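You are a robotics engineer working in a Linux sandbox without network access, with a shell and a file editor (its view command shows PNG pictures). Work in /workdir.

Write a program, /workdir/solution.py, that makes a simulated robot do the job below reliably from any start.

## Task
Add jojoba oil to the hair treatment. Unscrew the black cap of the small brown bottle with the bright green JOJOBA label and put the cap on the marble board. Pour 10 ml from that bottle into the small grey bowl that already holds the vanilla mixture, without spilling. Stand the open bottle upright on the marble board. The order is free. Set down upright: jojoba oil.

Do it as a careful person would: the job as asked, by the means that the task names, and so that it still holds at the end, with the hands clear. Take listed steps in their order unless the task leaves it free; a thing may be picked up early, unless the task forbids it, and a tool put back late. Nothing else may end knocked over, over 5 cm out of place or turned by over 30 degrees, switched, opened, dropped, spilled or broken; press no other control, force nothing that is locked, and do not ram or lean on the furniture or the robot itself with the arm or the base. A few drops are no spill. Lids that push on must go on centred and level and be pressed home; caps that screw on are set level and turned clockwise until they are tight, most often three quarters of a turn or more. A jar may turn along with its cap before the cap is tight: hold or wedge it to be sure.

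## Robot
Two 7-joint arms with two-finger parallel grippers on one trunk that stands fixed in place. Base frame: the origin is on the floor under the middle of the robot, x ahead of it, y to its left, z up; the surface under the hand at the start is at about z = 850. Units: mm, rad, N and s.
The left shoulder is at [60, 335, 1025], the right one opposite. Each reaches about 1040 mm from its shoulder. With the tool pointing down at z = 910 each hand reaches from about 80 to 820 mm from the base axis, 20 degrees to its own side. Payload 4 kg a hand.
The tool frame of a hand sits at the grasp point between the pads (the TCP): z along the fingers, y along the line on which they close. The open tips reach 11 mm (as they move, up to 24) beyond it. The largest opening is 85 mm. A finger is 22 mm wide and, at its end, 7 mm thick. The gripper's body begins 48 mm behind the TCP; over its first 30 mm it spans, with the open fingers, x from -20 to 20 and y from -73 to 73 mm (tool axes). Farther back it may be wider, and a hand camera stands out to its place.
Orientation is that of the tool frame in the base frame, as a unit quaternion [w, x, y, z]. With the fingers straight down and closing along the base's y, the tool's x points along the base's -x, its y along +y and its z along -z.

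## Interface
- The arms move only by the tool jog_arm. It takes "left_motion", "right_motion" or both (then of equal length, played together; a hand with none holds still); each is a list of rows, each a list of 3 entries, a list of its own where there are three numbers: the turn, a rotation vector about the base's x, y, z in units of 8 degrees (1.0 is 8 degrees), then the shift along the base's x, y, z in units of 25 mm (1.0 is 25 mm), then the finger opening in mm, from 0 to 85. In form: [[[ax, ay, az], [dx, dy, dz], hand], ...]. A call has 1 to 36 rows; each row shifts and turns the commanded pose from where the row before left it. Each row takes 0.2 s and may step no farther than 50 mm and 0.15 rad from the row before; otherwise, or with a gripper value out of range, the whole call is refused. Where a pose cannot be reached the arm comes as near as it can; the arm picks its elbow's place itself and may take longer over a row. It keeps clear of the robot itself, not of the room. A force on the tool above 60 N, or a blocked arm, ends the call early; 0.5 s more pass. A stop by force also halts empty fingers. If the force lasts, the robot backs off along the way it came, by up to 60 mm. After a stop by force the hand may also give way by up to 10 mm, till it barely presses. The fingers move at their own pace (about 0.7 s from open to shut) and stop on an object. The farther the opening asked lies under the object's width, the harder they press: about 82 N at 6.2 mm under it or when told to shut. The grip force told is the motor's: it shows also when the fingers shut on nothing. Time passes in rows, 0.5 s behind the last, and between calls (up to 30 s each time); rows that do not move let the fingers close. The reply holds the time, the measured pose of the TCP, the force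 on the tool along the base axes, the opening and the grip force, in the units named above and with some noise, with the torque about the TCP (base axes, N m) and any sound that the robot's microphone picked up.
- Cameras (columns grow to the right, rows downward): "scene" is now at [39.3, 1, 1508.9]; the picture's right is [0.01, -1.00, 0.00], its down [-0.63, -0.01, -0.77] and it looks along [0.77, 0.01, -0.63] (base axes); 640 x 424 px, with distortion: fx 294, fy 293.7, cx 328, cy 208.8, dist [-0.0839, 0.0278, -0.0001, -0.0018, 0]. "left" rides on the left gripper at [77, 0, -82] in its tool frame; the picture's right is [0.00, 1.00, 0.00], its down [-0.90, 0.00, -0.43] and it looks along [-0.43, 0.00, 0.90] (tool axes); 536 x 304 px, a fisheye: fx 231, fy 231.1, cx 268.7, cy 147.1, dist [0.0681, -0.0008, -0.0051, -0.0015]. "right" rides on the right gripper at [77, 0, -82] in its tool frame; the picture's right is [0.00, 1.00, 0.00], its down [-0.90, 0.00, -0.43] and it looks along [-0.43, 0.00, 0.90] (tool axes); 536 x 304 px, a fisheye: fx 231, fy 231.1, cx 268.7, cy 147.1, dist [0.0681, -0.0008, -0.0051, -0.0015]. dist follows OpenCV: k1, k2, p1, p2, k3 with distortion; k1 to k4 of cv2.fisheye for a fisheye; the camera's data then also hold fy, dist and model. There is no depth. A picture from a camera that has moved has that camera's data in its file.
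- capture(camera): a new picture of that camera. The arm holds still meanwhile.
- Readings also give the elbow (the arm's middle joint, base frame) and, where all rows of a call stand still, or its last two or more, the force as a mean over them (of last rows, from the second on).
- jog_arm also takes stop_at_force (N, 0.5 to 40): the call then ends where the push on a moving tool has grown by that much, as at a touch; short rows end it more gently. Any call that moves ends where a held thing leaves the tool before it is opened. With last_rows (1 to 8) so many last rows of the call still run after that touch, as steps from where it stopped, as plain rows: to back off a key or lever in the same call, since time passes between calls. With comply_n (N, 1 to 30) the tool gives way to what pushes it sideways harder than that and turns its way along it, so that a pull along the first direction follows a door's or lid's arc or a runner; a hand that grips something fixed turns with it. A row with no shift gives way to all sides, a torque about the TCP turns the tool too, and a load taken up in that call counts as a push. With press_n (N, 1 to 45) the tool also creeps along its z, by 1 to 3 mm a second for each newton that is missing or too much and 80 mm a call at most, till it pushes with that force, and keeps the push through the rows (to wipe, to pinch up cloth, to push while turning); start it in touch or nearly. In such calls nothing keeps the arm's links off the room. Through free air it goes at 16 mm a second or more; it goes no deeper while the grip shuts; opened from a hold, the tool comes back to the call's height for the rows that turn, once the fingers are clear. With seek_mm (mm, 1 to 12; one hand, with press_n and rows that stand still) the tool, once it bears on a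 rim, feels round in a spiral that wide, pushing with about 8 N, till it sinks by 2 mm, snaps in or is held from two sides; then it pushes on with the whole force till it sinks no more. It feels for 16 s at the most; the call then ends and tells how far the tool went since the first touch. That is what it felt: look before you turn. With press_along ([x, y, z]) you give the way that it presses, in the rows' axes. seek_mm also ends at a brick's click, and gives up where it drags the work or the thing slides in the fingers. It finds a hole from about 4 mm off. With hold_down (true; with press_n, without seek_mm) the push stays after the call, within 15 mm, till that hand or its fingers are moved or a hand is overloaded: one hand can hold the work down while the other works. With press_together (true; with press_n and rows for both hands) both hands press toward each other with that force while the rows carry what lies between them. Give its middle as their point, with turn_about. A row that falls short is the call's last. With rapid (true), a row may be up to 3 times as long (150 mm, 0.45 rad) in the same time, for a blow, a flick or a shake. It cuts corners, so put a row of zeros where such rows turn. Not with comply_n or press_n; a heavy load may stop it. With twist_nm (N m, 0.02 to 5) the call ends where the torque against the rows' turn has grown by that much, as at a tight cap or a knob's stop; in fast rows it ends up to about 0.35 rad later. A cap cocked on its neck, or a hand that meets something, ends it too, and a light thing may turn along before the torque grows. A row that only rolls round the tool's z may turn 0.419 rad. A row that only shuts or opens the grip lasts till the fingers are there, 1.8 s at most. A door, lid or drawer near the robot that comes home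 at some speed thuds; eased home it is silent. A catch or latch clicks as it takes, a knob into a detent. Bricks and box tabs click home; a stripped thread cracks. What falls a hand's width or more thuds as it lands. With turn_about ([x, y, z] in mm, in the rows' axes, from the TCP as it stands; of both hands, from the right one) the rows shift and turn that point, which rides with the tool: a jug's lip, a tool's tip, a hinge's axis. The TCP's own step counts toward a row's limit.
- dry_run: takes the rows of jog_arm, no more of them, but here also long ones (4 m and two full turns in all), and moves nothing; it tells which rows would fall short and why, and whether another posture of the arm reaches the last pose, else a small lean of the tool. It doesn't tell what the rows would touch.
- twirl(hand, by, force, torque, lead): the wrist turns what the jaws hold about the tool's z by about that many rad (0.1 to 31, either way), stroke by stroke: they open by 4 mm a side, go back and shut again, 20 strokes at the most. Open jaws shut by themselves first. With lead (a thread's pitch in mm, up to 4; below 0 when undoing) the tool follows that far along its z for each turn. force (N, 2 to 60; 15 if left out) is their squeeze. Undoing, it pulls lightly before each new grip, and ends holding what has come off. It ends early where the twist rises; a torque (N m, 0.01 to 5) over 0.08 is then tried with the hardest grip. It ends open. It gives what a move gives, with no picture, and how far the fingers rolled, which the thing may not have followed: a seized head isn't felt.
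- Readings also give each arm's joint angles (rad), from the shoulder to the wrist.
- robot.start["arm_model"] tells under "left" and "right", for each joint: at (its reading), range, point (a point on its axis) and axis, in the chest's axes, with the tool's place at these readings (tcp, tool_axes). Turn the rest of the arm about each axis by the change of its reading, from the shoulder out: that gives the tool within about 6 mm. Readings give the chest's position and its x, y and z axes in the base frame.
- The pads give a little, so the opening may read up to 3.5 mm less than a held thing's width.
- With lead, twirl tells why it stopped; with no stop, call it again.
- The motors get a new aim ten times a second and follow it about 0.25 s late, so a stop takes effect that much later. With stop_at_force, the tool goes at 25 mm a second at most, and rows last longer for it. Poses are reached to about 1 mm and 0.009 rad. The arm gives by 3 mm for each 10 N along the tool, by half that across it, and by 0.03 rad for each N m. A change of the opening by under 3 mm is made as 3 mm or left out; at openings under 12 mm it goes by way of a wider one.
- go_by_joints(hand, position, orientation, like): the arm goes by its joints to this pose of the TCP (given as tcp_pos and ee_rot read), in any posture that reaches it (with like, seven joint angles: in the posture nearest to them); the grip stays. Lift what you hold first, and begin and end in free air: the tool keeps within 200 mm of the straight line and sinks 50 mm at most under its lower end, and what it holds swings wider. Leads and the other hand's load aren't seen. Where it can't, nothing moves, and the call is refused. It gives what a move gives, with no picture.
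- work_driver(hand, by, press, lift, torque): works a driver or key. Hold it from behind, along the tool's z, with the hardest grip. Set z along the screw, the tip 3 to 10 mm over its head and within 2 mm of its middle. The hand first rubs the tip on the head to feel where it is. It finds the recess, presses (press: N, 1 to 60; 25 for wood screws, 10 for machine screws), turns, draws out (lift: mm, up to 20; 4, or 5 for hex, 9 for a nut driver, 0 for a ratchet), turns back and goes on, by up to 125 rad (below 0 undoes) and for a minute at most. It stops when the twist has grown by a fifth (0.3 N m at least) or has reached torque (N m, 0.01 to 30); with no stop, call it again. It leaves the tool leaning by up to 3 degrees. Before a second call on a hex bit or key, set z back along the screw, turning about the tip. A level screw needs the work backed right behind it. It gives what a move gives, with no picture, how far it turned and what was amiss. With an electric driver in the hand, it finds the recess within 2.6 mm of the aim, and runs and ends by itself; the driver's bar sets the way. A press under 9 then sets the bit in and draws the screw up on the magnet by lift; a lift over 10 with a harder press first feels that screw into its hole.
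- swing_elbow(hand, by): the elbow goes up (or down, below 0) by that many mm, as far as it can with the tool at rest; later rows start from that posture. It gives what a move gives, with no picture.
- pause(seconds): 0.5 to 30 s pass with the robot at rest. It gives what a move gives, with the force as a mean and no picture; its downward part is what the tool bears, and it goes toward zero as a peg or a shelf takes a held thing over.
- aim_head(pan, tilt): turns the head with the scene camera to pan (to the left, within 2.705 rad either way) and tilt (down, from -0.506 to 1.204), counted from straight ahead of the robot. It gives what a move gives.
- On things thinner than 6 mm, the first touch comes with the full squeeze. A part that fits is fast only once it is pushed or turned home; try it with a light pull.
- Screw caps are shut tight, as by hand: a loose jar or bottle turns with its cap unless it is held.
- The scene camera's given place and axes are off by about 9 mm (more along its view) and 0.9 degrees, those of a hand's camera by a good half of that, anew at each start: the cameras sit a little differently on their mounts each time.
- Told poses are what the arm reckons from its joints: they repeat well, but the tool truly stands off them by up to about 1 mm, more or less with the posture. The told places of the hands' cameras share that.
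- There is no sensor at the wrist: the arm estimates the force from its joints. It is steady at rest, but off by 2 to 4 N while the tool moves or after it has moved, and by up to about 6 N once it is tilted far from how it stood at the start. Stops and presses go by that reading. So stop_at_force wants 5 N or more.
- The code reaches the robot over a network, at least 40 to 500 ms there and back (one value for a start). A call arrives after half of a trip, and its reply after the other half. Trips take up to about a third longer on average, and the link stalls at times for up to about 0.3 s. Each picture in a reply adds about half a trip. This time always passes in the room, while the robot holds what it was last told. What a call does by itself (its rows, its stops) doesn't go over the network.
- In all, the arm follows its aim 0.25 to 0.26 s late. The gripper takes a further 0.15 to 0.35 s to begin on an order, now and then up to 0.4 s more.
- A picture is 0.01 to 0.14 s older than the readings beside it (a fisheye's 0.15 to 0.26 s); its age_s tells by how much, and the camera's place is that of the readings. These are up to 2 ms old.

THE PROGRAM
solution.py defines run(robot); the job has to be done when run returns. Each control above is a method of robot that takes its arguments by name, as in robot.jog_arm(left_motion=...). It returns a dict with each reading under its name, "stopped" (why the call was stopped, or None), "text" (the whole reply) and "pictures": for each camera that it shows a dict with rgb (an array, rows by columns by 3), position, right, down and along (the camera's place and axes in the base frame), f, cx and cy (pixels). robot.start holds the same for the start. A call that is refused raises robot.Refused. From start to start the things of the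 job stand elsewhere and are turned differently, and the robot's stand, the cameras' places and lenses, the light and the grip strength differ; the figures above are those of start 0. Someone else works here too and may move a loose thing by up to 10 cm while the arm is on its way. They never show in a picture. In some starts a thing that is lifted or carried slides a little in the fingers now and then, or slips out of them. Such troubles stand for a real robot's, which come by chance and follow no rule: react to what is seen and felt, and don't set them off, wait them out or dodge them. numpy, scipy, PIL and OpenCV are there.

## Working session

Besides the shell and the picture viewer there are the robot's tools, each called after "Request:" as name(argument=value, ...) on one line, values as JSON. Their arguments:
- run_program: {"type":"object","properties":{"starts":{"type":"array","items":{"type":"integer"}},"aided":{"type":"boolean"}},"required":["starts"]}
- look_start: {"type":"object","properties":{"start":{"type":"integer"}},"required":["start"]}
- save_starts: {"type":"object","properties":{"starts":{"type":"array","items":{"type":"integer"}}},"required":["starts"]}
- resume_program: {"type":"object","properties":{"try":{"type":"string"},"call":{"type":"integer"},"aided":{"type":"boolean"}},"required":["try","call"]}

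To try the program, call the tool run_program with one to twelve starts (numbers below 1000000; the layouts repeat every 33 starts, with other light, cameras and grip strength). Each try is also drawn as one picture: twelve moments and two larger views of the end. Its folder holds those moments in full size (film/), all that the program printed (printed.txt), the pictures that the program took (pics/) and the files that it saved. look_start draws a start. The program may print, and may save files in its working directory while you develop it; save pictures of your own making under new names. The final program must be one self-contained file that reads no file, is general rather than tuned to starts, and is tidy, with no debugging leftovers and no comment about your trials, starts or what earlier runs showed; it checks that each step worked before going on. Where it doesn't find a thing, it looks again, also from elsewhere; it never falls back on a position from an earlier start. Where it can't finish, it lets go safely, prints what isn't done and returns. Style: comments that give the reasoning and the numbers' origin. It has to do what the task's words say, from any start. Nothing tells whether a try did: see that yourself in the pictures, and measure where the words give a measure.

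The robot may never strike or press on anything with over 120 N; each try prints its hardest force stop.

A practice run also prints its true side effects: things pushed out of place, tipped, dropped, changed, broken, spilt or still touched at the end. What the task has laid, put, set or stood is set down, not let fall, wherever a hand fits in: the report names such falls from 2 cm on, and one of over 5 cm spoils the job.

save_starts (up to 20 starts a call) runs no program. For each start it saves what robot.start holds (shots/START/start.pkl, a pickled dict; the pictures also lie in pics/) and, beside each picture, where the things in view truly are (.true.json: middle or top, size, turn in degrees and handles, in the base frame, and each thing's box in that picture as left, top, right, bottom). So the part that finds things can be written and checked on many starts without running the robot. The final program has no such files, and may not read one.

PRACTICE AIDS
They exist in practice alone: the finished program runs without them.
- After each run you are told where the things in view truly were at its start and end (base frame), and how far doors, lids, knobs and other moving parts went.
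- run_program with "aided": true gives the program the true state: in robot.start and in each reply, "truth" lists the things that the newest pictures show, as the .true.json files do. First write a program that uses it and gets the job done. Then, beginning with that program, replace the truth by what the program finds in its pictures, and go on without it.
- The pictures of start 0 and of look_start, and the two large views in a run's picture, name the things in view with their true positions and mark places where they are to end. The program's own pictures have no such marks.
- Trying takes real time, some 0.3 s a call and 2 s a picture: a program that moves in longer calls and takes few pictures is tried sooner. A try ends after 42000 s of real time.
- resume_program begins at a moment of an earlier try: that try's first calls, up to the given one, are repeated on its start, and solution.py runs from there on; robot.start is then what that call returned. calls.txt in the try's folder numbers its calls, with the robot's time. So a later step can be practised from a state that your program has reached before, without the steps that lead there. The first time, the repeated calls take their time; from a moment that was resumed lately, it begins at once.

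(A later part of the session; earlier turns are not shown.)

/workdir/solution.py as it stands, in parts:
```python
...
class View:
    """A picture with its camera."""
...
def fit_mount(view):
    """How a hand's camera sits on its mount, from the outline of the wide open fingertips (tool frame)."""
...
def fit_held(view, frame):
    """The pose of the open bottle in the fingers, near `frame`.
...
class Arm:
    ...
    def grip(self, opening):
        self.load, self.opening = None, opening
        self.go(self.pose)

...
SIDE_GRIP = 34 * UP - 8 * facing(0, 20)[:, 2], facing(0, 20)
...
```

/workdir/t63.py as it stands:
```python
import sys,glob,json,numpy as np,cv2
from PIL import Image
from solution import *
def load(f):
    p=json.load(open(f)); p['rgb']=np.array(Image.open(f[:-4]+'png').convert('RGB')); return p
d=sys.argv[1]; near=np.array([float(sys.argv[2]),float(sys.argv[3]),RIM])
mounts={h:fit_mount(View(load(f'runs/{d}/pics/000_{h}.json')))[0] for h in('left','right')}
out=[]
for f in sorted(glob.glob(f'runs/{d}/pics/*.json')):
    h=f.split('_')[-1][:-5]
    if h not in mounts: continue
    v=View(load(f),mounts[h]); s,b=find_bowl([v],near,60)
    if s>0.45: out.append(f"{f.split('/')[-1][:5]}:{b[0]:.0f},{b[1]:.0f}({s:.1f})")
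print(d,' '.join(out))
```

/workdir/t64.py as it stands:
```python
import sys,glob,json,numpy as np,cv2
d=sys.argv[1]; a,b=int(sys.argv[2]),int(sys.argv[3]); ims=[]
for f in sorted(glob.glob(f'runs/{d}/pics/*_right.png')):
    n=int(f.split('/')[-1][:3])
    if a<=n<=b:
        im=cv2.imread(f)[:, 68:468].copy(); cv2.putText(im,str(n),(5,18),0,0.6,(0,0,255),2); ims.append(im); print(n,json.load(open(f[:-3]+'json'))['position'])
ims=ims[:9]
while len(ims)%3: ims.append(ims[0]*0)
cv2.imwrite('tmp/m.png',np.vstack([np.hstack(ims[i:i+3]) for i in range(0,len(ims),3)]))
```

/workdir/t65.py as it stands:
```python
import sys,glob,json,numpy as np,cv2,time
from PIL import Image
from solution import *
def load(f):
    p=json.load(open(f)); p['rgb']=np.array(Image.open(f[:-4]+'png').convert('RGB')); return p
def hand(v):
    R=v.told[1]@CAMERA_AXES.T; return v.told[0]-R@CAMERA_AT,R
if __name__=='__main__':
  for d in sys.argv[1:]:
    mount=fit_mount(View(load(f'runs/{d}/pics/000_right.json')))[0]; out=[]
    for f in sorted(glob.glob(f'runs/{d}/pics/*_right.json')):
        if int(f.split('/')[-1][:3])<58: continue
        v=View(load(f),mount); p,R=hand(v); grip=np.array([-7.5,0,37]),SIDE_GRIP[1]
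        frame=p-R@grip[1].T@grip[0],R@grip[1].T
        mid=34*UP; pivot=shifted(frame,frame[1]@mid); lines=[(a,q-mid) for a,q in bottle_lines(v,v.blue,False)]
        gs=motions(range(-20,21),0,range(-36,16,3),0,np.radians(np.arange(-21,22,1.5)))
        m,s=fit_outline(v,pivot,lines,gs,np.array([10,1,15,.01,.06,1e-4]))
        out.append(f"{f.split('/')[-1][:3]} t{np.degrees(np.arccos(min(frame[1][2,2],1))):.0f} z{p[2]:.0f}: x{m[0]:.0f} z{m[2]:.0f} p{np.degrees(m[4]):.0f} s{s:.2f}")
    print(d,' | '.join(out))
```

Request:
run_program(starts=[108,109,110,111,112,113,114,115,116,117,118,119])

```text
start 108: the program ran to its end; ended at 238 s after 97 calls; force stops 0; side effects: none; picture: runs/031_start108/film.png
truly, at the start (base frame, mm): jojoba oil bottle middle [600.0, 30.0, 891.0], turned -90.0 degrees; marble board middle [694.0, -270.0, 859.0], turned 24.0 degrees; small mixing bowl middle [719.0, -317.0, 886.0], turned 24.0 degrees; bottle cap middle [600.0, 30.0, 928.0], turned -90.0 degrees
truly, at the end (base frame, mm): jojoba oil bottle middle [634.0, -251.0, 909.0], turned -116.0 degrees; marble board middle [694.0, -270.0, 859.0], turned 24.0 degrees; small mixing bowl middle [719.0, -317.0, 886.0], turned 24.0 degrees; bottle cap middle [775.0, 290.0, 940.0], turned -72.0 degrees; bottle cap middle [669.0, -203.0, 875.0], turned -37.0 degrees; left bulb wall of the serum bottle middle [741.0, 563.0, 948.0], slid to -0.0 (shut 0.0, open 4.0); funnel middle [829.0, -311.0, 963.0], turned 14.0 degrees; vanilla extract bottle middle [775.0, 290.0, 897.0], turned -72.0 degrees; bottle cap middle [795.0, 465.0, 925.0], turned -65.0 degrees; dropper middle [740.0, 565.0, 898.0], turned -70.0 degrees; right table drawer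 middle [608.0, -500.0, 751.0], slid to 0.0 (shut 0.0, open 320.0)
truly, parts that move: left bulb wall of the serum bottle slides from 0 (shut) to 4 (open) mm: -0 at the start, -0 to -0 on the way, -0 at the end; left table drawer slides from 0 (shut) to 320 (open) mm: 0 at the start, 0 to 0 on the way, 0 at the end; right bulb wall of the serum bottle slides from 0 (shut) to 4 (open) mm: -0 at the start, -0 to -0 on the way, -0 at the end; right bulb wall of the blue bottle slides from 0 (shut) to 4 (open) mm: -0 at the start, -0 to -0 on the way, -0 at the end; right table drawer slides from 0 (shut) to 320 (open) mm: 0 at the start, 0 to 0 on the way, 0 at the end
The puddle shows 8.6 ml of oil.
All is done.

start 109: the program ran to its end; ended at 280 s after 98 calls; force stops 0; side effects: none; picture: runs/031_start109/film.png
truly, at the start (base frame, mm): jojoba oil bottle middle [600.0, 30.0, 891.0], turned -90.0 degrees; marble board middle [728.0, -241.0, 859.0], turned 94.0 degrees; small mixing bowl middle [780.0, -233.0, 886.0], turned 94.0 degrees; bottle cap middle [600.0, 30.0, 928.0], turned -90.0 degrees; bottle cap middle [775.0, 290.0, 940.0], turned -72.0 degrees; left table drawer middle [609.0, 200.0, 751.0], slid to 0.0 (shut 0.0, open 320.0); vanilla extract bottle middle [775.0, 290.0, 897.0], turned -72.0 degrees; dropper middle [718.0, -78.0, 876.0], turned 103.0 degrees
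truly, at the end (base frame, mm): jojoba oil bottle middle [710.0, -310.0, 909.0], turned -93.0 degrees; marble board middle [728.0, -241.0, 859.0], turned 94.0 degrees; small mixing bowl middle [780.0, -233.0, 886.0], turned 94.0 degrees; bottle cap middle [665.0, -271.0, 875.0], turned -33.0 degrees; bottle cap middle [775.0, 290.0, 940.0], turned -72.0 degrees; left bulb wall of the serum bottle middle [741.0, 562.0, 948.0], slid to -0.0 (shut 0.0, open 4.0); vanilla extract bottle middle [775.0, 290.0, 897.0], turned -72.0 degrees; bottle cap middle [795.0, 465.0, 925.0], turned -65.0 degrees; dropper middle [740.0, 565.0, 898.0], turned -70.0 degrees; right table drawer middle [608.0, -500.0, 751.0], slid to 0.0 (shut 0.0, open 320.0)
truly, parts that move: left table drawer slides from 0 (shut) to 320 (open) mm: 0 at the start, 0 to 0 on the way, 0 at the end; left bulb wall of the serum bottle slides from 0 (shut) to 4 (open) mm: -0 at the start, -0 to -0 on the way, -0 at the end; right bulb wall of the serum bottle slides from 0 (shut) to 4 (open) mm: -0 at the start, -0 to -0 on the way, -0 at the end; right bulb wall of the blue bottle slides from 0 (shut) to 4 (open) mm: -0 at the start, -0 to -0 on the way, -0 at the end; left bulb wall of the blue bottle slides from 0 (shut) to 4 (open) mm: -0 at the start, -0 to -0 on the way, -0 at the end; right table drawer slides from 0 (shut) to 320 (open) mm: 0 at the start, 0 to 0 on the way, 0 at the end
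The puddle shows 10.2 ml of oil.
All is done.

start 110: the program ran to its end; ended at 242 s after 100 calls; force stops 0; side effects: none; picture: runs/031_start110/film.png
truly, at the start (base frame, mm): jojoba oil bottle middle [500.0, 130.0, 891.0], turned -90.0 degrees; marble board middle [555.0, -128.0, 859.0], turned -3.0 degrees; small mixing bowl middle [556.0, -182.0, 886.0], turned -3.0 degrees; bottle cap middle [500.0, 130.0, 928.0], turned -90.0 degrees; funnel middle [656.0, -226.0, 963.0], turned -13.0 degrees; cobalt dropper bottle middle [651.0, -225.0, 907.0], turned -3.0 degrees
truly, at the end (base frame, mm): jojoba oil bottle middle [505.0, -74.0, 909.0], turned -92.0 degrees; marble board middle [555.0, -128.0, 859.0], turned -3.0 degrees; small mixing bowl middle [556.0, -182.0, 886.0], turned -3.0 degrees; bottle cap middle [675.0, 390.0, 940.0], turned -72.0 degrees; funnel middle [656.0, -226.0, 963.0], turned -13.0 degrees; vanilla extract bottle middle [675.0, 390.0, 897.0], turned -72.0 degrees; teaspoon measure middle [658.0, -485.0, 852.0], turned -8.0 degrees; cobalt dropper bottle middle [651.0, -225.0, 907.0], turned -3.0 degrees; half-teaspoon measure middle [654.0, -537.0, 852.0], turned -2.0 degrees; bottle cap middle [730.0, 480.0, 925.0], turned -78.0 degrees; bottle cap middle [695.0, 565.0, 925.0], turned -65.0 degrees; right table drawer middle [508.0, -400.0, 751.0], slid to 0.0 (shut 0.0, open 320.0); left table drawer middle [509.0, 300.0, 751.0], slid to 0.0 (shut 0.0, open 320.0); rosemary oil bottle middle [730.0, 480.0, 889.0], turned -78.0 degrees; peppermint oil bottle middle [695.0, 565.0, 889.0], turned -65.0 degrees; tablespoon measure middle [659.0, -132.0, 871.0], turned 114.0 degrees
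truly, parts that move: left table drawer slides from 0 (shut) to 320 (open) mm: 0 at the start, 0 to 0 on the way, 0 at the end; left bulb wall of the serum bottle slides from 0 (shut) to 4 (open) mm: -0 at the start, -0 to -0 on the way, -0 at the end; right bulb wall of the blue bottle slides from 0 (shut) to 4 (open) mm: -0 at the start, -0 to -0 on the way, -0 at the end; right table drawer slides from 0 (shut) to 320 (open) mm: 0 at the start, 0 to 0 on the way, 0 at the end
The puddle shows 10.2 ml of oil.
All is done.

start 111: the program ran to its end; ended at 254 s after 98 calls; force stops 0; side effects: none; picture: runs/031_start111/film.png
truly, at the start (base frame, mm): jojoba oil bottle middle [550.0, 130.0, 891.0], turned -90.0 degrees; marble board middle [659.0, -135.0, 859.0], turned 179.0 degrees; small mixing bowl middle [655.0, -81.0, 886.0], turned 179.0 degrees; bottle cap middle [550.0, 130.0, 928.0], turned -90.0 degrees; funnel middle [554.0, -41.0, 963.0], turned 169.0 degrees; left bulb wall of the blue bottle middle [486.0, -81.0, 884.0], slid to -0.0 (shut 0.0, open 4.0); dropper middle [495.0, -130.0, 876.0], turned -172.0 degrees; cobalt dropper bottle middle [559.0, -42.0, 907.0], turned 179.0 degrees; tablespoon measure middle [554.0, -134.0, 871.0], turned -64.0 degrees; bottle cap middle [725.0, 390.0, 940.0], turned -72.0 degrees
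truly, at the end (base frame, mm): jojoba oil bottle middle [710.0, -207.0, 909.0], turned -95.0 degrees; marble board middle [659.0, -135.0, 859.0], turned 179.0 degrees; small mixing bowl middle [655.0, -81.0, 886.0], turned 179.0 degrees; bottle cap middle [725.0, 390.0, 940.0], turned -72.0 degrees; vanilla extract bottle middle [725.0, 390.0, 897.0], turned -72.0 degrees; dropper middle [495.0, -130.0, 876.0], turned -172.0 degrees; bottle cap middle [652.0, -209.0, 875.0], turned -55.0 degrees; tablespoon measure middle [554.0, -134.0, 871.0], turned -64.0 degrees; teaspoon measure middle [708.0, -485.0, 852.0], turned -8.0 degrees; funnel middle [554.0, -41.0, 963.0], turned 169.0 degrees; left bulb wall of the blue bottle middle [486.0, -81.0, 884.0], slid to -0.0 (shut 0.0, open 4.0); right table drawer middle [558.0, -400.0, 751.0], slid to 0.0 (shut 0.0, open 320.0); half-teaspoon measure middle [704.0, -537.0, 852.0], turned -2.0 degrees; left table drawer middle [559.0, 300.0, 751.0], slid to 0.0 (shut 0.0, open 320.0); bottle cap middle [780.0, 480.0, 925.0], turned -78.0 degrees; bottle cap middle [745.0, 565.0, 925.0], turned -65.0 degrees
truly, parts that move: left bulb wall of the blue bottle slides from 0 (shut) to 4 (open) mm: -0 at the start, -0 to -0 on the way, -0 at the end; left table drawer slides from 0 (shut) to 320 (open) mm: 0 at the start, 0 to 0 on the way, 0 at the end; left bulb wall of the serum bottle slides from 0 (shut) to 4 (open) mm: -0 at the start, -0 to -0 on the way, -0 at the end; right bulb wall of the blue bottle slides from 0 (shut) to 4 (open) mm: -0 at the start, -0 to -0 on the way, -0 at the end; right table drawer slides from 0 (shut) to 320 (open) mm: 0 at the start, 0 to 0 on the way, 0 at the end
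The puddle shows 10.0 ml of oil.
All is done.

start 112: the program ran to its end; ended at 242 s after 98 calls; force stops 0; side effects: none; picture: runs/031_start112/film.png
truly, at the start (base frame, mm): jojoba oil bottle middle [550.0, 130.0, 891.0], turned -90.0 degrees; marble board middle [628.0, -84.0, 859.0], turned -171.0 degrees; small mixing bowl middle [616.0, -32.0, 886.0], turned -171.0 degrees; funnel middle [509.0, -9.0, 963.0], turned 178.0 degrees; dropper middle [466.0, -107.0, 876.0], turned -163.0 degrees; left bulb wall of the blue bottle middle [449.0, -60.0, 884.0], slid to -0.0 (shut 0.0, open 4.0); right bulb wall of the blue bottle middle [454.0, -59.0, 884.0], slid to -0.0 (shut 0.0, open 4.0); tablespoon measure middle [525.0, -101.0, 871.0], turned -55.0 degrees; cobalt dropper bottle middle [515.0, -9.0, 907.0], turned -171.0 degrees; bottle cap middle [550.0, 130.0, 928.0], turned -90.0 degrees; bottle cap middle [725.0, 390.0, 940.0], turned -72.0 degrees
truly, at the end (base frame, mm): jojoba oil bottle middle [676.0, -165.0, 909.0], turned -92.0 degrees; marble board middle [628.0, -84.0, 859.0], turned -171.0 degrees; small mixing bowl middle [616.0, -32.0, 886.0], turned -171.0 degrees; bottle cap middle [725.0, 390.0, 940.0], turned -72.0 degrees; vanilla extract bottle middle [725.0, 390.0, 897.0], turned -72.0 degrees; teaspoon measure middle [708.0, -485.0, 852.0], turned -8.0 degrees; dropper middle [466.0, -107.0, 876.0], turned -163.0 degrees; funnel middle [509.0, -9.0, 963.0], turned 178.0 degrees; bottle cap middle [626.0, -149.0, 875.0], turned -54.0 degrees; right table drawer middle [558.0, -400.0, 751.0], slid to 0.0 (shut 0.0, open 320.0); tablespoon measure middle [525.0, -101.0, 871.0], turned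 -55.0 degrees; half-teaspoon measure middle [704.0, -537.0, 852.0], turned -2.0 degrees; left table drawer middle [559.0, 300.0, 751.0], slid to 0.0 (shut 0.0, open 320.0); left bulb wall of the blue bottle middle [449.0, -60.0, 884.0], slid to -0.0 (shut 0.0, open 4.0); bottle cap middle [780.0, 480.0, 925.0], turned -78.0 degrees; right bulb wall of the blue bottle middle [454.0, -59.0, 884.0], slid to -0.0 (shut 0.0, open 4.0)
truly, parts that move: left bulb wall of the blue bottle slides from 0 (shut) to 4 (open) mm: -0 at the start, -0 to -0 on the way, -0 at the end; right bulb wall of the blue bottle slides from 0 (shut) to 4 (open) mm: -0 at the start, -0 to -0 on the way, -0 at the end; left table drawer slides from 0 (shut) to 320 (open) mm: 0 at the start, 0 to 0 on the way, 0 at the end; left bulb wall of the serum bottle slides from 0 (shut) to 4 (open) mm: -0 at the start, -0 to -0 on the way, -0 at the end; right table drawer slides from 0 (shut) to 320 (open) mm: 0 at the start, 0 to 0 on the way, 0 at the end
The puddle shows 10.6 ml of oil.
All is done.

start 113: the program ran to its end; ended at 293 s after 120 calls; force stops 0; side effects: none; picture: runs/031_start113/film.png
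truly, at the start (base frame, mm): jojoba oil bottle middle [600.0, 80.0, 891.0], turned -90.0 degrees; marble board middle [956.0, -97.0, 859.0], turned -79.0 degrees; small mixing bowl middle [905.0, -111.0, 886.0], turned -79.0 degrees; bottle cap middle [600.0, 80.0, 928.0], turned -90.0 degrees; left table drawer middle [609.0, 250.0, 751.0], slid to 0.0 (shut 0.0, open 320.0); bottle cap middle [775.0, 340.0, 940.0], turned -72.0 degrees
truly, at the end (base frame, mm): jojoba oil bottle middle [1016.0, -39.0, 909.0], turned -97.0 degrees; marble board middle [956.0, -97.0, 859.0], turned -79.0 degrees; small mixing bowl middle [905.0, -111.0, 886.0], turned -79.0 degrees; bottle cap middle [775.0, 340.0, 940.0], turned -72.0 degrees; vanilla extract bottle middle [775.0, 340.0, 897.0], turned -72.0 degrees; right table drawer middle [608.0, -450.0, 751.0], slid to 0.0 (shut 0.0, open 320.0)
truly, parts that move: left table drawer slides from 0 (shut) to 320 (open) mm: 0 at the start, 0 to 0 on the way, 0 at the end; left bulb wall of the serum bottle slides from 0 (shut) to 4 (open) mm: -0 at the start, -0 to -0 on the way, -0 at the end; right bulb wall of the serum bottle slides from 0 (shut) to 4 (open) mm: -0 at the start, -0 to -0 on the way, -0 at the end; right bulb wall of the blue bottle slides from 0 (shut) to 4 (open) mm: -0 at the start, -0 to -0 on the way, -0 at the end; left bulb wall of the blue bottle slides from 0 (shut) to 4 (open) mm: -0 at the start, -0 to -0 on the way, -0 at the end; right table drawer slides from 0 (shut) to 320 (open) mm: 0 at the start, 0 to 0 on the way, 0 at the end
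The puddle shows 10.0 ml of oil.
All is done.

start 114: the program ran to its end; ended at 251 s after 98 calls; force stops 0; side effects: none; picture: runs/031_start114/film.png
truly, at the start (base frame, mm): jojoba oil bottle middle [600.0, 30.0, 891.0], turned -90.0 degrees; marble board middle [637.0, -171.0, 859.0], turned -7.0 degrees; small mixing bowl middle [636.0, -224.0, 886.0], turned -7.0 degrees; funnel middle [732.0, -275.0, 963.0], turned -17.0 degrees; bottle cap middle [600.0, 30.0, 928.0], turned -90.0 degrees; cobalt dropper bottle middle [727.0, -273.0, 907.0], turned -7.0 degrees; right bulb wall of the serum bottle middle [739.0, 567.0, 948.0], slid to -0.0 (shut 0.0, open 4.0)
truly, at the end (base frame, mm): jojoba oil bottle middle [573.0, -134.0, 909.0], turned -73.0 degrees; marble board middle [637.0, -171.0, 859.0], turned -7.0 degrees; small mixing bowl middle [636.0, -224.0, 886.0], turned -7.0 degrees; funnel middle [732.0, -275.0, 963.0], turned -17.0 degrees; cobalt dropper bottle middle [727.0, -273.0, 907.0], turned -7.0 degrees; bottle cap middle [775.0, 290.0, 940.0], turned -72.0 degrees; vanilla extract bottle middle [775.0, 290.0, 897.0], turned -72.0 degrees; bottle cap middle [795.0, 465.0, 925.0], turned -65.0 degrees; bottle cap middle [602.0, -90.0, 875.0], turned -39.0 degrees; right table drawer middle [608.0, -500.0, 751.0], slid to 0.0 (shut 0.0, open 320.0)
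truly, parts that move: right bulb wall of the serum bottle slides from 0 (shut) to 4 (open) mm: -0 at the start, -0 to -0 on the way, -0 at the end; left bulb wall of the serum bottle slides from 0 (shut) to 4 (open) mm: -0 at the start, -0 to -0 on the way, -0 at the end; right bulb wall of the blue bottle slides from 0 (shut) to 4 (open) mm: -0 at the start, -0 to -0 on the way, -0 at the end; left table drawer slides from 0 (shut) to 320 (open) mm: 0 at the start, 0 to 0 on the way, 0 at the end; right table drawer slides from 0 (shut) to 320 (open) mm: 0 at the start, 0 to 0 on the way, 0 at the end
The puddle shows 10.4 ml of oil.
All is done.

start 115: the program ran to its end; ended at 233 s after 96 calls; force stops 0; side effects: none; picture: runs/031_start115/film.png
truly, at the start (base frame, mm): jojoba oil bottle middle [550.0, 80.0, 891.0], turned -90.0 degrees; marble board middle [807.0, -111.0, 859.0], turned -87.0 degrees; small mixing bowl middle [754.0, -118.0, 886.0], turned -87.0 degrees; bottle cap middle [550.0, 80.0, 928.0], turned -90.0 degrees; bottle cap middle [725.0, 340.0, 940.0], turned -72.0 degrees; left table drawer middle [559.0, 250.0, 751.0], slid to 0.0 (shut 0.0, open 320.0); vanilla extract bottle middle [725.0, 340.0, 897.0], turned -72.0 degrees; funnel middle [721.0, -222.0, 963.0], turned -97.0 degrees
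truly, at the end (base frame, mm): jojoba oil bottle middle [911.0, -71.0, 909.0], turned -136.0 degrees; marble board middle [807.0, -111.0, 859.0], turned -87.0 degrees; small mixing bowl middle [754.0, -118.0, 886.0], turned -87.0 degrees; bottle cap middle [725.0, 340.0, 940.0], turned -72.0 degrees; funnel middle [721.0, -222.0, 963.0], turned -97.0 degrees; vanilla extract bottle middle [725.0, 340.0, 897.0], turned -72.0 degrees; bottle cap middle [745.0, 515.0, 925.0], turned -65.0 degrees; bottle cap middle [780.0, 430.0, 925.0], turned -78.0 degrees; teaspoon measure middle [708.0, -535.0, 852.0], turned -8.0 degrees; right table drawer middle [558.0, -450.0, 751.0], slid to 0.0 (shut 0.0, open 320.0); cobalt dropper bottle middle [721.0, -216.0, 907.0], turned -87.0 degrees; left table drawer middle [559.0, 250.0, 751.0], slid to 0.0 (shut 0.0, open 320.0); half-teaspoon measure middle [704.0, -587.0, 852.0], turned -2.0 degrees; peppermint oil bottle middle [745.0, 515.0, 889.0], turned -65.0 degrees; right bulb wall of the blue bottle middle [765.0, -282.0, 884.0], slid to -0.0 (shut 0.0, open 4.0); rosemary oil bottle middle [780.0, 430.0, 889.0], turned -78.0 degrees
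truly, parts that move: left table drawer slides from 0 (shut) to 320 (open) mm: 0 at the start, 0 to 0 on the way, 0 at the end; left bulb wall of the serum bottle slides from 0 (shut) to 4 (open) mm: -0 at the start, -0 to -0 on the way, -0 at the end; right bulb wall of the serum bottle slides from 0 (shut) to 4 (open) mm: -0 at the start, -0 to -0 on the way, -0 at the end; right bulb wall of the blue bottle slides from 0 (shut) to 4 (open) mm: -0 at the start, -0 to -0 on the way, -0 at the end; left bulb wall of the blue bottle slides from 0 (shut) to 4 (open) mm: -0 at the start, -0 to -0 on the way, -0 at the end; right table drawer slides from 0 (shut) to 320 (open) mm: 0 at the start, 0 to 0 on the way, 0 at the end
The puddle shows 9.0 ml of oil.
All is done.

start 116: the program ran to its end; ended at 250 s after 98 calls; force stops 0; side effects: none; picture: runs/031_start116/film.png
truly, at the start (base frame, mm): jojoba oil bottle middle [500.0, 80.0, 891.0], turned -90.0 degrees; marble board middle [877.0, -8.0, 859.0], turned -88.0 degrees; small mixing bowl middle [824.0, -14.0, 886.0], turned -88.0 degrees; bottle cap middle [500.0, 80.0, 928.0], turned -90.0 degrees
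truly, at the end (base frame, mm): jojoba oil bottle middle [935.0, 76.0, 909.0], turned -96.0 degrees; marble board middle [877.0, -8.0, 859.0], turned -88.0 degrees; small mixing bowl middle [824.0, -14.0, 886.0], turned -88.0 degrees; bottle cap middle [675.0, 340.0, 940.0], turned -72.0 degrees; vanilla extract bottle middle [675.0, 340.0, 897.0], turned -72.0 degrees; bottle cap middle [695.0, 515.0, 925.0], turned -65.0 degrees; bottle cap middle [730.0, 430.0, 925.0], turned -78.0 degrees; left bulb wall of the serum bottle middle [641.0, 612.0, 948.0], slid to -0.0 (shut 0.0, open 4.0); right bulb wall of the serum bottle middle [639.0, 617.0, 948.0], slid to -0.0 (shut 0.0, open 4.0); teaspoon measure middle [658.0, -535.0, 852.0], turned -8.0 degrees; peppermint oil bottle middle [695.0, 515.0, 889.0], turned -65.0 degrees; rosemary oil bottle middle [730.0, 430.0, 889.0], turned -78.0 degrees; dropper middle [640.0, 615.0, 898.0], turned -70.0 degrees; right table drawer middle [508.0, -450.0, 751.0], slid to 0.0 (shut 0.0, open 320.0); half-teaspoon measure middle [654.0, -587.0, 852.0], turned -2.0 degrees; left table drawer middle [509.0, 250.0, 751.0], slid to 0.0 (shut 0.0, open 320.0)
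truly, parts that move: left bulb wall of the serum bottle slides from 0 (shut) to 4 (open) mm: -0 at the start, -0 to -0 on the way, -0 at the end; right bulb wall of the serum bottle slides from 0 (shut) to 4 (open) mm: -0 at the start, -0 to -0 on the way, -0 at the end; left table drawer slides from 0 (shut) to 320 (open) mm: 0 at the start, 0 to 0 on the way, 0 at the end; right bulb wall of the blue bottle slides from 0 (shut) to 4 (open) mm: -0 at the start, -0 to -0 on the way, -0 at the end; left bulb wall of the blue bottle slides from 0 (shut) to 4 (open) mm: -0 at the start, -0 to -0 on the way, -0 at the end; right table drawer slides from 0 (shut) to 320 (open) mm: 0 at the start, 0 to 0 on the way, 0 at the end
The puddle shows 10.4 ml of oil.
All is done.

start 117: the program ran to its end; ended at 247 s after 100 calls; force stops 0; side effects: none; picture: runs/031_start117/film.png
truly, at the start (base frame, mm): jojoba oil bottle middle [550.0, 80.0, 891.0], turned -90.0 degrees; marble board middle [687.0, -234.0, 859.0], turned 7.0 degrees; small mixing bowl middle [698.0, -286.0, 886.0], turned 7.0 degrees; bottle cap middle [550.0, 80.0, 928.0], turned -90.0 degrees; bottle cap middle [725.0, 340.0, 940.0], turned -72.0 degrees; left table drawer middle [558.0, 250.0, 751.0], slid to 0.0 (shut 0.0, open 320.0); vanilla extract bottle middle [725.0, 340.0, 897.0], turned -72.0 degrees
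truly, at the end (base frame, mm): jojoba oil bottle middle [682.0, -168.0, 909.0], turned -87.0 degrees; marble board middle [687.0, -234.0, 859.0], turned 7.0 degrees; small mixing bowl middle [698.0, -286.0, 886.0], turned 7.0 degrees; bottle cap middle [725.0, 340.0, 940.0], turned -72.0 degrees; vanilla extract bottle middle [725.0, 340.0, 897.0], turned -72.0 degrees; bottle cap middle [623.0, -152.0, 875.0], turned -39.0 degrees; bottle cap middle [745.0, 515.0, 925.0], turned -65.0 degrees; funnel middle [804.0, -312.0, 963.0], turned -3.0 degrees; teaspoon measure middle [708.0, -535.0, 852.0], turned -8.0 degrees; bottle cap middle [780.0, 430.0, 925.0], turned -78.0 degrees; right table drawer middle [558.0, -450.0, 751.0], slid to 0.0 (shut 0.0, open 320.0); left table drawer middle [558.0, 250.0, 751.0], slid to 0.0 (shut 0.0, open 320.0); half-teaspoon measure middle [705.0, -586.0, 852.0], turned -2.0 degrees; peppermint oil bottle middle [745.0, 515.0, 889.0], turned -65.0 degrees; rosemary oil bottle middle [780.0, 430.0, 889.0], turned -78.0 degrees
truly, parts that move: left table drawer slides from 0 (shut) to 320 (open) mm: 0 at the start, 0 to 0 on the way, 0 at the end; left bulb wall of the serum bottle slides from 0 (shut) to 4 (open) mm: -0 at the start, -0 to -0 on the way, -0 at the end; right bulb wall of the serum bottle slides from 0 (shut) to 4 (open) mm: -0 at the start, -0 to -0 on the way, -0 at the end; right bulb wall of the blue bottle slides from 0 (shut) to 4 (open) mm: -0 at the start, -0 to -0 on the way, -0 at the end; right table drawer slides from 0 (shut) to 320 (open) mm: 0 at the start, 0 to 0 on the way, 0 at the end; left bulb wall of the blue bottle slides from 0 (shut) to 4 (open) mm: -0 at the start, -0 to -0 on the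 way, -0 at the end
The puddle shows 11.2 ml of oil.
All is done.

start 118: the program ran to its end; ended at 279 s after 102 calls; force stops 0; side effects: none; picture: runs/031_start118/film.png
truly, at the start (base frame, mm): jojoba oil bottle middle [550.0, 30.0, 891.0], turned -90.0 degrees; marble board middle [716.0, -215.0, 859.0], turned 9.0 degrees; small mixing bowl middle [728.0, -267.0, 886.0], turned 9.0 degrees; bottle cap middle [550.0, 30.0, 928.0], turned -90.0 degrees
truly, at the end (base frame, mm): jojoba oil bottle middle [648.0, -197.0, 909.0], turned -84.0 degrees; marble board middle [716.0, -215.0, 859.0], turned 9.0 degrees; small mixing bowl middle [728.0, -267.0, 886.0], turned 9.0 degrees; bottle cap middle [725.0, 290.0, 940.0], turned -72.0 degrees; left bulb wall of the serum bottle middle [691.0, 563.0, 948.0], slid to -0.0 (shut 0.0, open 4.0); bottle cap middle [745.0, 465.0, 925.0], turned -65.0 degrees; vanilla extract bottle middle [725.0, 290.0, 897.0], turned -72.0 degrees; dropper middle [690.0, 565.0, 898.0], turned -70.0 degrees; bottle cap middle [780.0, 380.0, 925.0], turned -78.0 degrees; hair oil bottle middle [690.0, 565.0, 889.0], turned -70.0 degrees; peppermint oil bottle middle [745.0, 465.0, 889.0], turned -65.0 degrees; right table drawer middle [558.0, -500.0, 751.0], slid to 0.0 (shut 0.0, open 320.0); teaspoon measure middle [708.0, -585.0, 852.0], turned -8.0 degrees; rosemary oil bottle middle [780.0, 380.0, 889.0], turned -78.0 degrees; funnel middle [835.0, -290.0, 963.0], turned -2.0 degrees; left table drawer middle [558.0, 200.0, 751.0], slid to 0.0 (shut 0.0, open 320.0)
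truly, parts that move: left bulb wall of the serum bottle slides from 0 (shut) to 4 (open) mm: -0 at the start, -0 to -0 on the way, -0 at the end; left table drawer slides from 0 (shut) to 320 (open) mm: 0 at the start, 0 to 0 on the way, 0 at the end; right bulb wall of the serum bottle slides from 0 (shut) to 4 (open) mm: -0 at the start, -0 to -0 on the way, -0 at the end; right bulb wall of the blue bottle slides from 0 (shut) to 4 (open) mm: -0 at the start, -0 to -0 on the way, -0 at the end; right table drawer slides from 0 (shut) to 320 (open) mm: 0 at the start, 0 to 0 on the way, 0 at the end
The puddle shows 9.6 ml of oil.
All is done.

start 119: the program ran to its end; ended at 264 s after 115 calls; force stops 0; side effects: mixing bowl tipped; mixing bowl was pushed out of place; picture: runs/031_start119/film.png
truly, at the start (base frame, mm): jojoba oil bottle middle [500.0, 80.0, 891.0], turned -90.0 degrees; marble board middle [773.0, -99.0, 859.0], turned 93.0 degrees; small mixing bowl middle [826.0, -92.0, 886.0], turned 93.0 degrees; bottle cap middle [500.0, 80.0, 928.0], turned -90.0 degrees; bottle cap middle [675.0, 340.0, 940.0], turned -72.0 degrees; vanilla extract bottle middle [675.0, 340.0, 897.0], turned -72.0 degrees; left table drawer middle [509.0, 250.0, 751.0], slid to 0.0 (shut 0.0, open 320.0); dropper middle [767.0, 65.0, 876.0], turned 102.0 degrees; tablespoon measure middle [766.0, 6.0, 871.0], turned -151.0 degrees; bottle cap middle [730.0, 430.0, 925.0], turned -78.0 degrees
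truly, at the end (base frame, mm): jojoba oil bottle middle [496.0, 82.0, 891.0], turned -94.0 degrees; marble board middle [773.0, -99.0, 859.0], turned 93.0 degrees; small mixing bowl middle [887.0, -115.0, 875.0], turned 95.0 degrees; bottle cap middle [675.0, 340.0, 940.0], turned -72.0 degrees; vanilla extract bottle middle [675.0, 340.0, 897.0], turned -72.0 degrees; bottle cap middle [695.0, 515.0, 925.0], turned -65.0 degrees; bottle cap middle [730.0, 430.0, 925.0], turned -78.0 degrees; left bulb wall of the serum bottle middle [641.0, 612.0, 948.0], slid to -0.0 (shut 0.0, open 4.0); teaspoon measure middle [658.0, -535.0, 852.0], turned -8.0 degrees; peppermint oil bottle middle [695.0, 515.0, 889.0], turned -65.0 degrees; rosemary oil bottle middle [730.0, 430.0, 889.0], turned -78.0 degrees; dropper middle [640.0, 615.0, 898.0], turned -70.0 degrees; right table drawer middle [508.0, -450.0, 751.0], slid to 0.0 (shut 0.0, open 320.0); half-teaspoon measure middle [654.0, -587.0, 852.0], turned -2.0 degrees; left table drawer middle [509.0, 250.0, 751.0], slid to 0.0 (shut 0.0, open 320.0); hair oil bottle middle [640.0, 615.0, 889.0], turned -70.0 degrees
truly, parts that move: left table drawer slides from 0 (shut) to 320 (open) mm: 0 at the start, 0 to 0 on the way, 0 at the end; left bulb wall of the serum bottle slides from 0 (shut) to 4 (open) mm: -0 at the start, -0 to -0 on the way, -0 at the end; right bulb wall of the serum bottle slides from 0 (shut) to 4 (open) mm: -0 at the start, -0 to -0 on the way, -0 at the end; right bulb wall of the blue bottle slides from 0 (shut) to 4 (open) mm: -0 at the start, -0 to -0 on the way, -0 at the end; right table drawer slides from 0 (shut) to 320 (open) mm: 0 at the start, 0 to 0 on the way, 0 at the end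; left bulb wall of the blue bottle slides from 0 (shut) to 4 (open) mm: -0 at the start, -0 to -0 on the way, -0 at the end
pour: the bowl does not show
pour: the bowl does not show
pour: the bowl does not show
pour: the bowl does not show
pour: the bowl does not show
set_aside: what the right hand held has slipped out
Not done, or not seen to be: set the cap upright on the board, pour 10 ml, stand the bottle on the board.
```

```bash
cd /workdir && cp solution.py old/solution_031.py; python t63.py 031_start119 840 -100; awk '$1>=33 && $1<=64 {printf "%s:%s:%s ", $1,$2,substr($4,1,3)}' runs/031_start119/calls.txt; echo; ls runs/031_start119/pics/*.png | sed 's/.*\///;s/.png//' | tr '\n' ' '; python t64.py 031_start119 55 74; python - <<'E'
import glob,numpy as np
from solution import *
from t65 import load,hand
d='031_start119'; mount=fit_mount(View(load(f'runs/{d}/pics/000_right.json')))[0]
for f in sorted(glob.glob(f'runs/{d}/pics/*_right.json')):
    n=int(f.split('/')[-1][:3])
    if not 55<=n<=85: continue
    v=View(load(f),mount); p,R=hand(v); grip=np.array([-7.5,0,37]),SIDE_GRIP[1]; frame=p-R@grip[1].T@grip[0],R@grip[1].T
    s=fit_held(v,frame); print(n,p.round(),'tilt %.0f'%np.degrees(np.arccos(min(frame[1][2,2],1))),None if s is None else ((s[0]-frame[0])@frame[1]).round())
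E
```

```text
031_start119 000_r:824,-92(0.8) 005_r:825,-88(0.8) 007_r:826,-90(0.8) 015_r:826,-90(0.5) 058_l:828,-94(0.9) 062_r:828,-91(0.5) 076_r:858,-54(0.5) 082_r:892,-126(0.5) 096_r:894,-126(0.5) 123_r:892,-128(0.5)
33:112.5:jog 34:113.1:dry 35:116.6:jog 36:117.7:jog 37:124.2:jog 38:125.7:jog 39:127.3:jog 40:129.2:jog 41:131.4:jog 42:132.7:jog 43:138.2:go_ 44:138.4:cap 45:141.7:go_ 46:143.7:jog 47:143.9:cap 48:145.8:dry 49:151.0:jog 50:151.2:cap 51:155.0:jog 52:155.3:cap 53:157.8:jog 54:158.1:cap 55:160.5:jog 56:160.8:cap 57:165.7:jog 58:165.9:cap 59:167.3:go_ 60:168.6:dry 61:170.0:jog 62:170.2:cap 63:173.8:jog 64:174.1:cap 
000_left 000_right 000_scene 005_right 007_right 010_right 015_right 017_right 021_right 058_left 062_right 066_right 069_right 071_right 073_right 076_right 080_right 082_right 085_right 087_right 089_right 094_right 096_right 098_right 101_right 103_right 107_right 110_right 112_right 114_right 116_right 121_right 123_right 125_right 128_right 130_right 62 [446.0, 67.0, 1050.8]
66 [812.6, -156.1, 1070.7]
69 [772.9, -97.3, 1080.1]
71 [773.0, -97.3, 1178.8]
73 [727.7, -189.0, 1179.3]
62 [495.  79. 950.] tilt 0 None
66 [ 835. -111.  970.] tilt 0 None
69 [ 840. -114.  991.] tilt 43 None
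71 [ 840. -113. 1090.] tilt 43 [ -0.  -2. -33.]
73 [ 795. -204. 1090.] tilt 43 [ -0.  -2. -33.]
76 [ 837. -111. 1003.] tilt 3 None
80 [ 837. -110. 1002.] tilt 3 None
82 [ 840. -113.  981.] tilt 43 [ -0.  -2. -33.]
85 [ 840. -114. 1080.] tilt 43 [ -0.  -2. -33.]
```

```bash
cd /workdir && ls && wc -l src/* solution.py && cat build.sh
```

```text
__pycache__
base.py
build.sh
calls.py
cam.py
dv.py
ed.py
exp1.py
exp2.py
exp3.py
exp4.py
exp5.py
exp6.py
geo.py
mont.py
notes.py
old
p1.py
pics
runs
shots
show.py
solution.py
src
start0
t1.py
t10.py
t11.py
t12.py
t13.py
t14.py
t15.py
t16.py
t17.py
t18.py
t19.py
t2.py
t20.py
t21.py
t22.py
t23.py
t24.py
t25.py
t26.py
t27.py
t28.py
t29.py
t3.py
t30.py
t31.py
t32.py
t33.py
t34.py
t35.py
t36.py
t37.py
t38.py
t39.py
t4.py
t40.py
t41.py
t42.py
t43.py
t44.py
t45.py
t46.py
t47.py
t48.py
t49.py
t5.py
t50.py
t51.py
t52.py
t53.py
t54.py
t55.py
t56.py
t57.py
t58.py
t59.py
t6.py
t60.py
t61.py
t62.py
t63.py
t64.py
t65.py
t66.py
t7.py
t8.py
t9.py
tab.py
tmp
vis.py
   112 src/a_head.py
   150 src/b_view.py
   186 src/c_find.py
   137 src/d_shape.py
   114 src/e_arm.py
   542 src/f_job.py
    47 src/x_drop.py
    12 src/x_false.py
    17 src/x_moved.py
    11 src/x_slide.py
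    19 src/x_weigh.py
    48 src/z_dev.py
  1241 solution.py
  2636 total
#!/bin/bash
# build.sh stub|dev|final
cd /workdir/src
case $1 in
 stub) cat a_head.py b_view.py c_stub.py d_shape.py e_arm.py f_job.py z_dev.py;;
 dev) cat a_head.py b_view.py c_find.py d_shape.py e_arm.py f_job.py z_dev.py $2;;
 final) cat a_head.py b_view.py c_find.py d_shape.py e_arm.py f_job.py;;
esac > ../solution.py
```

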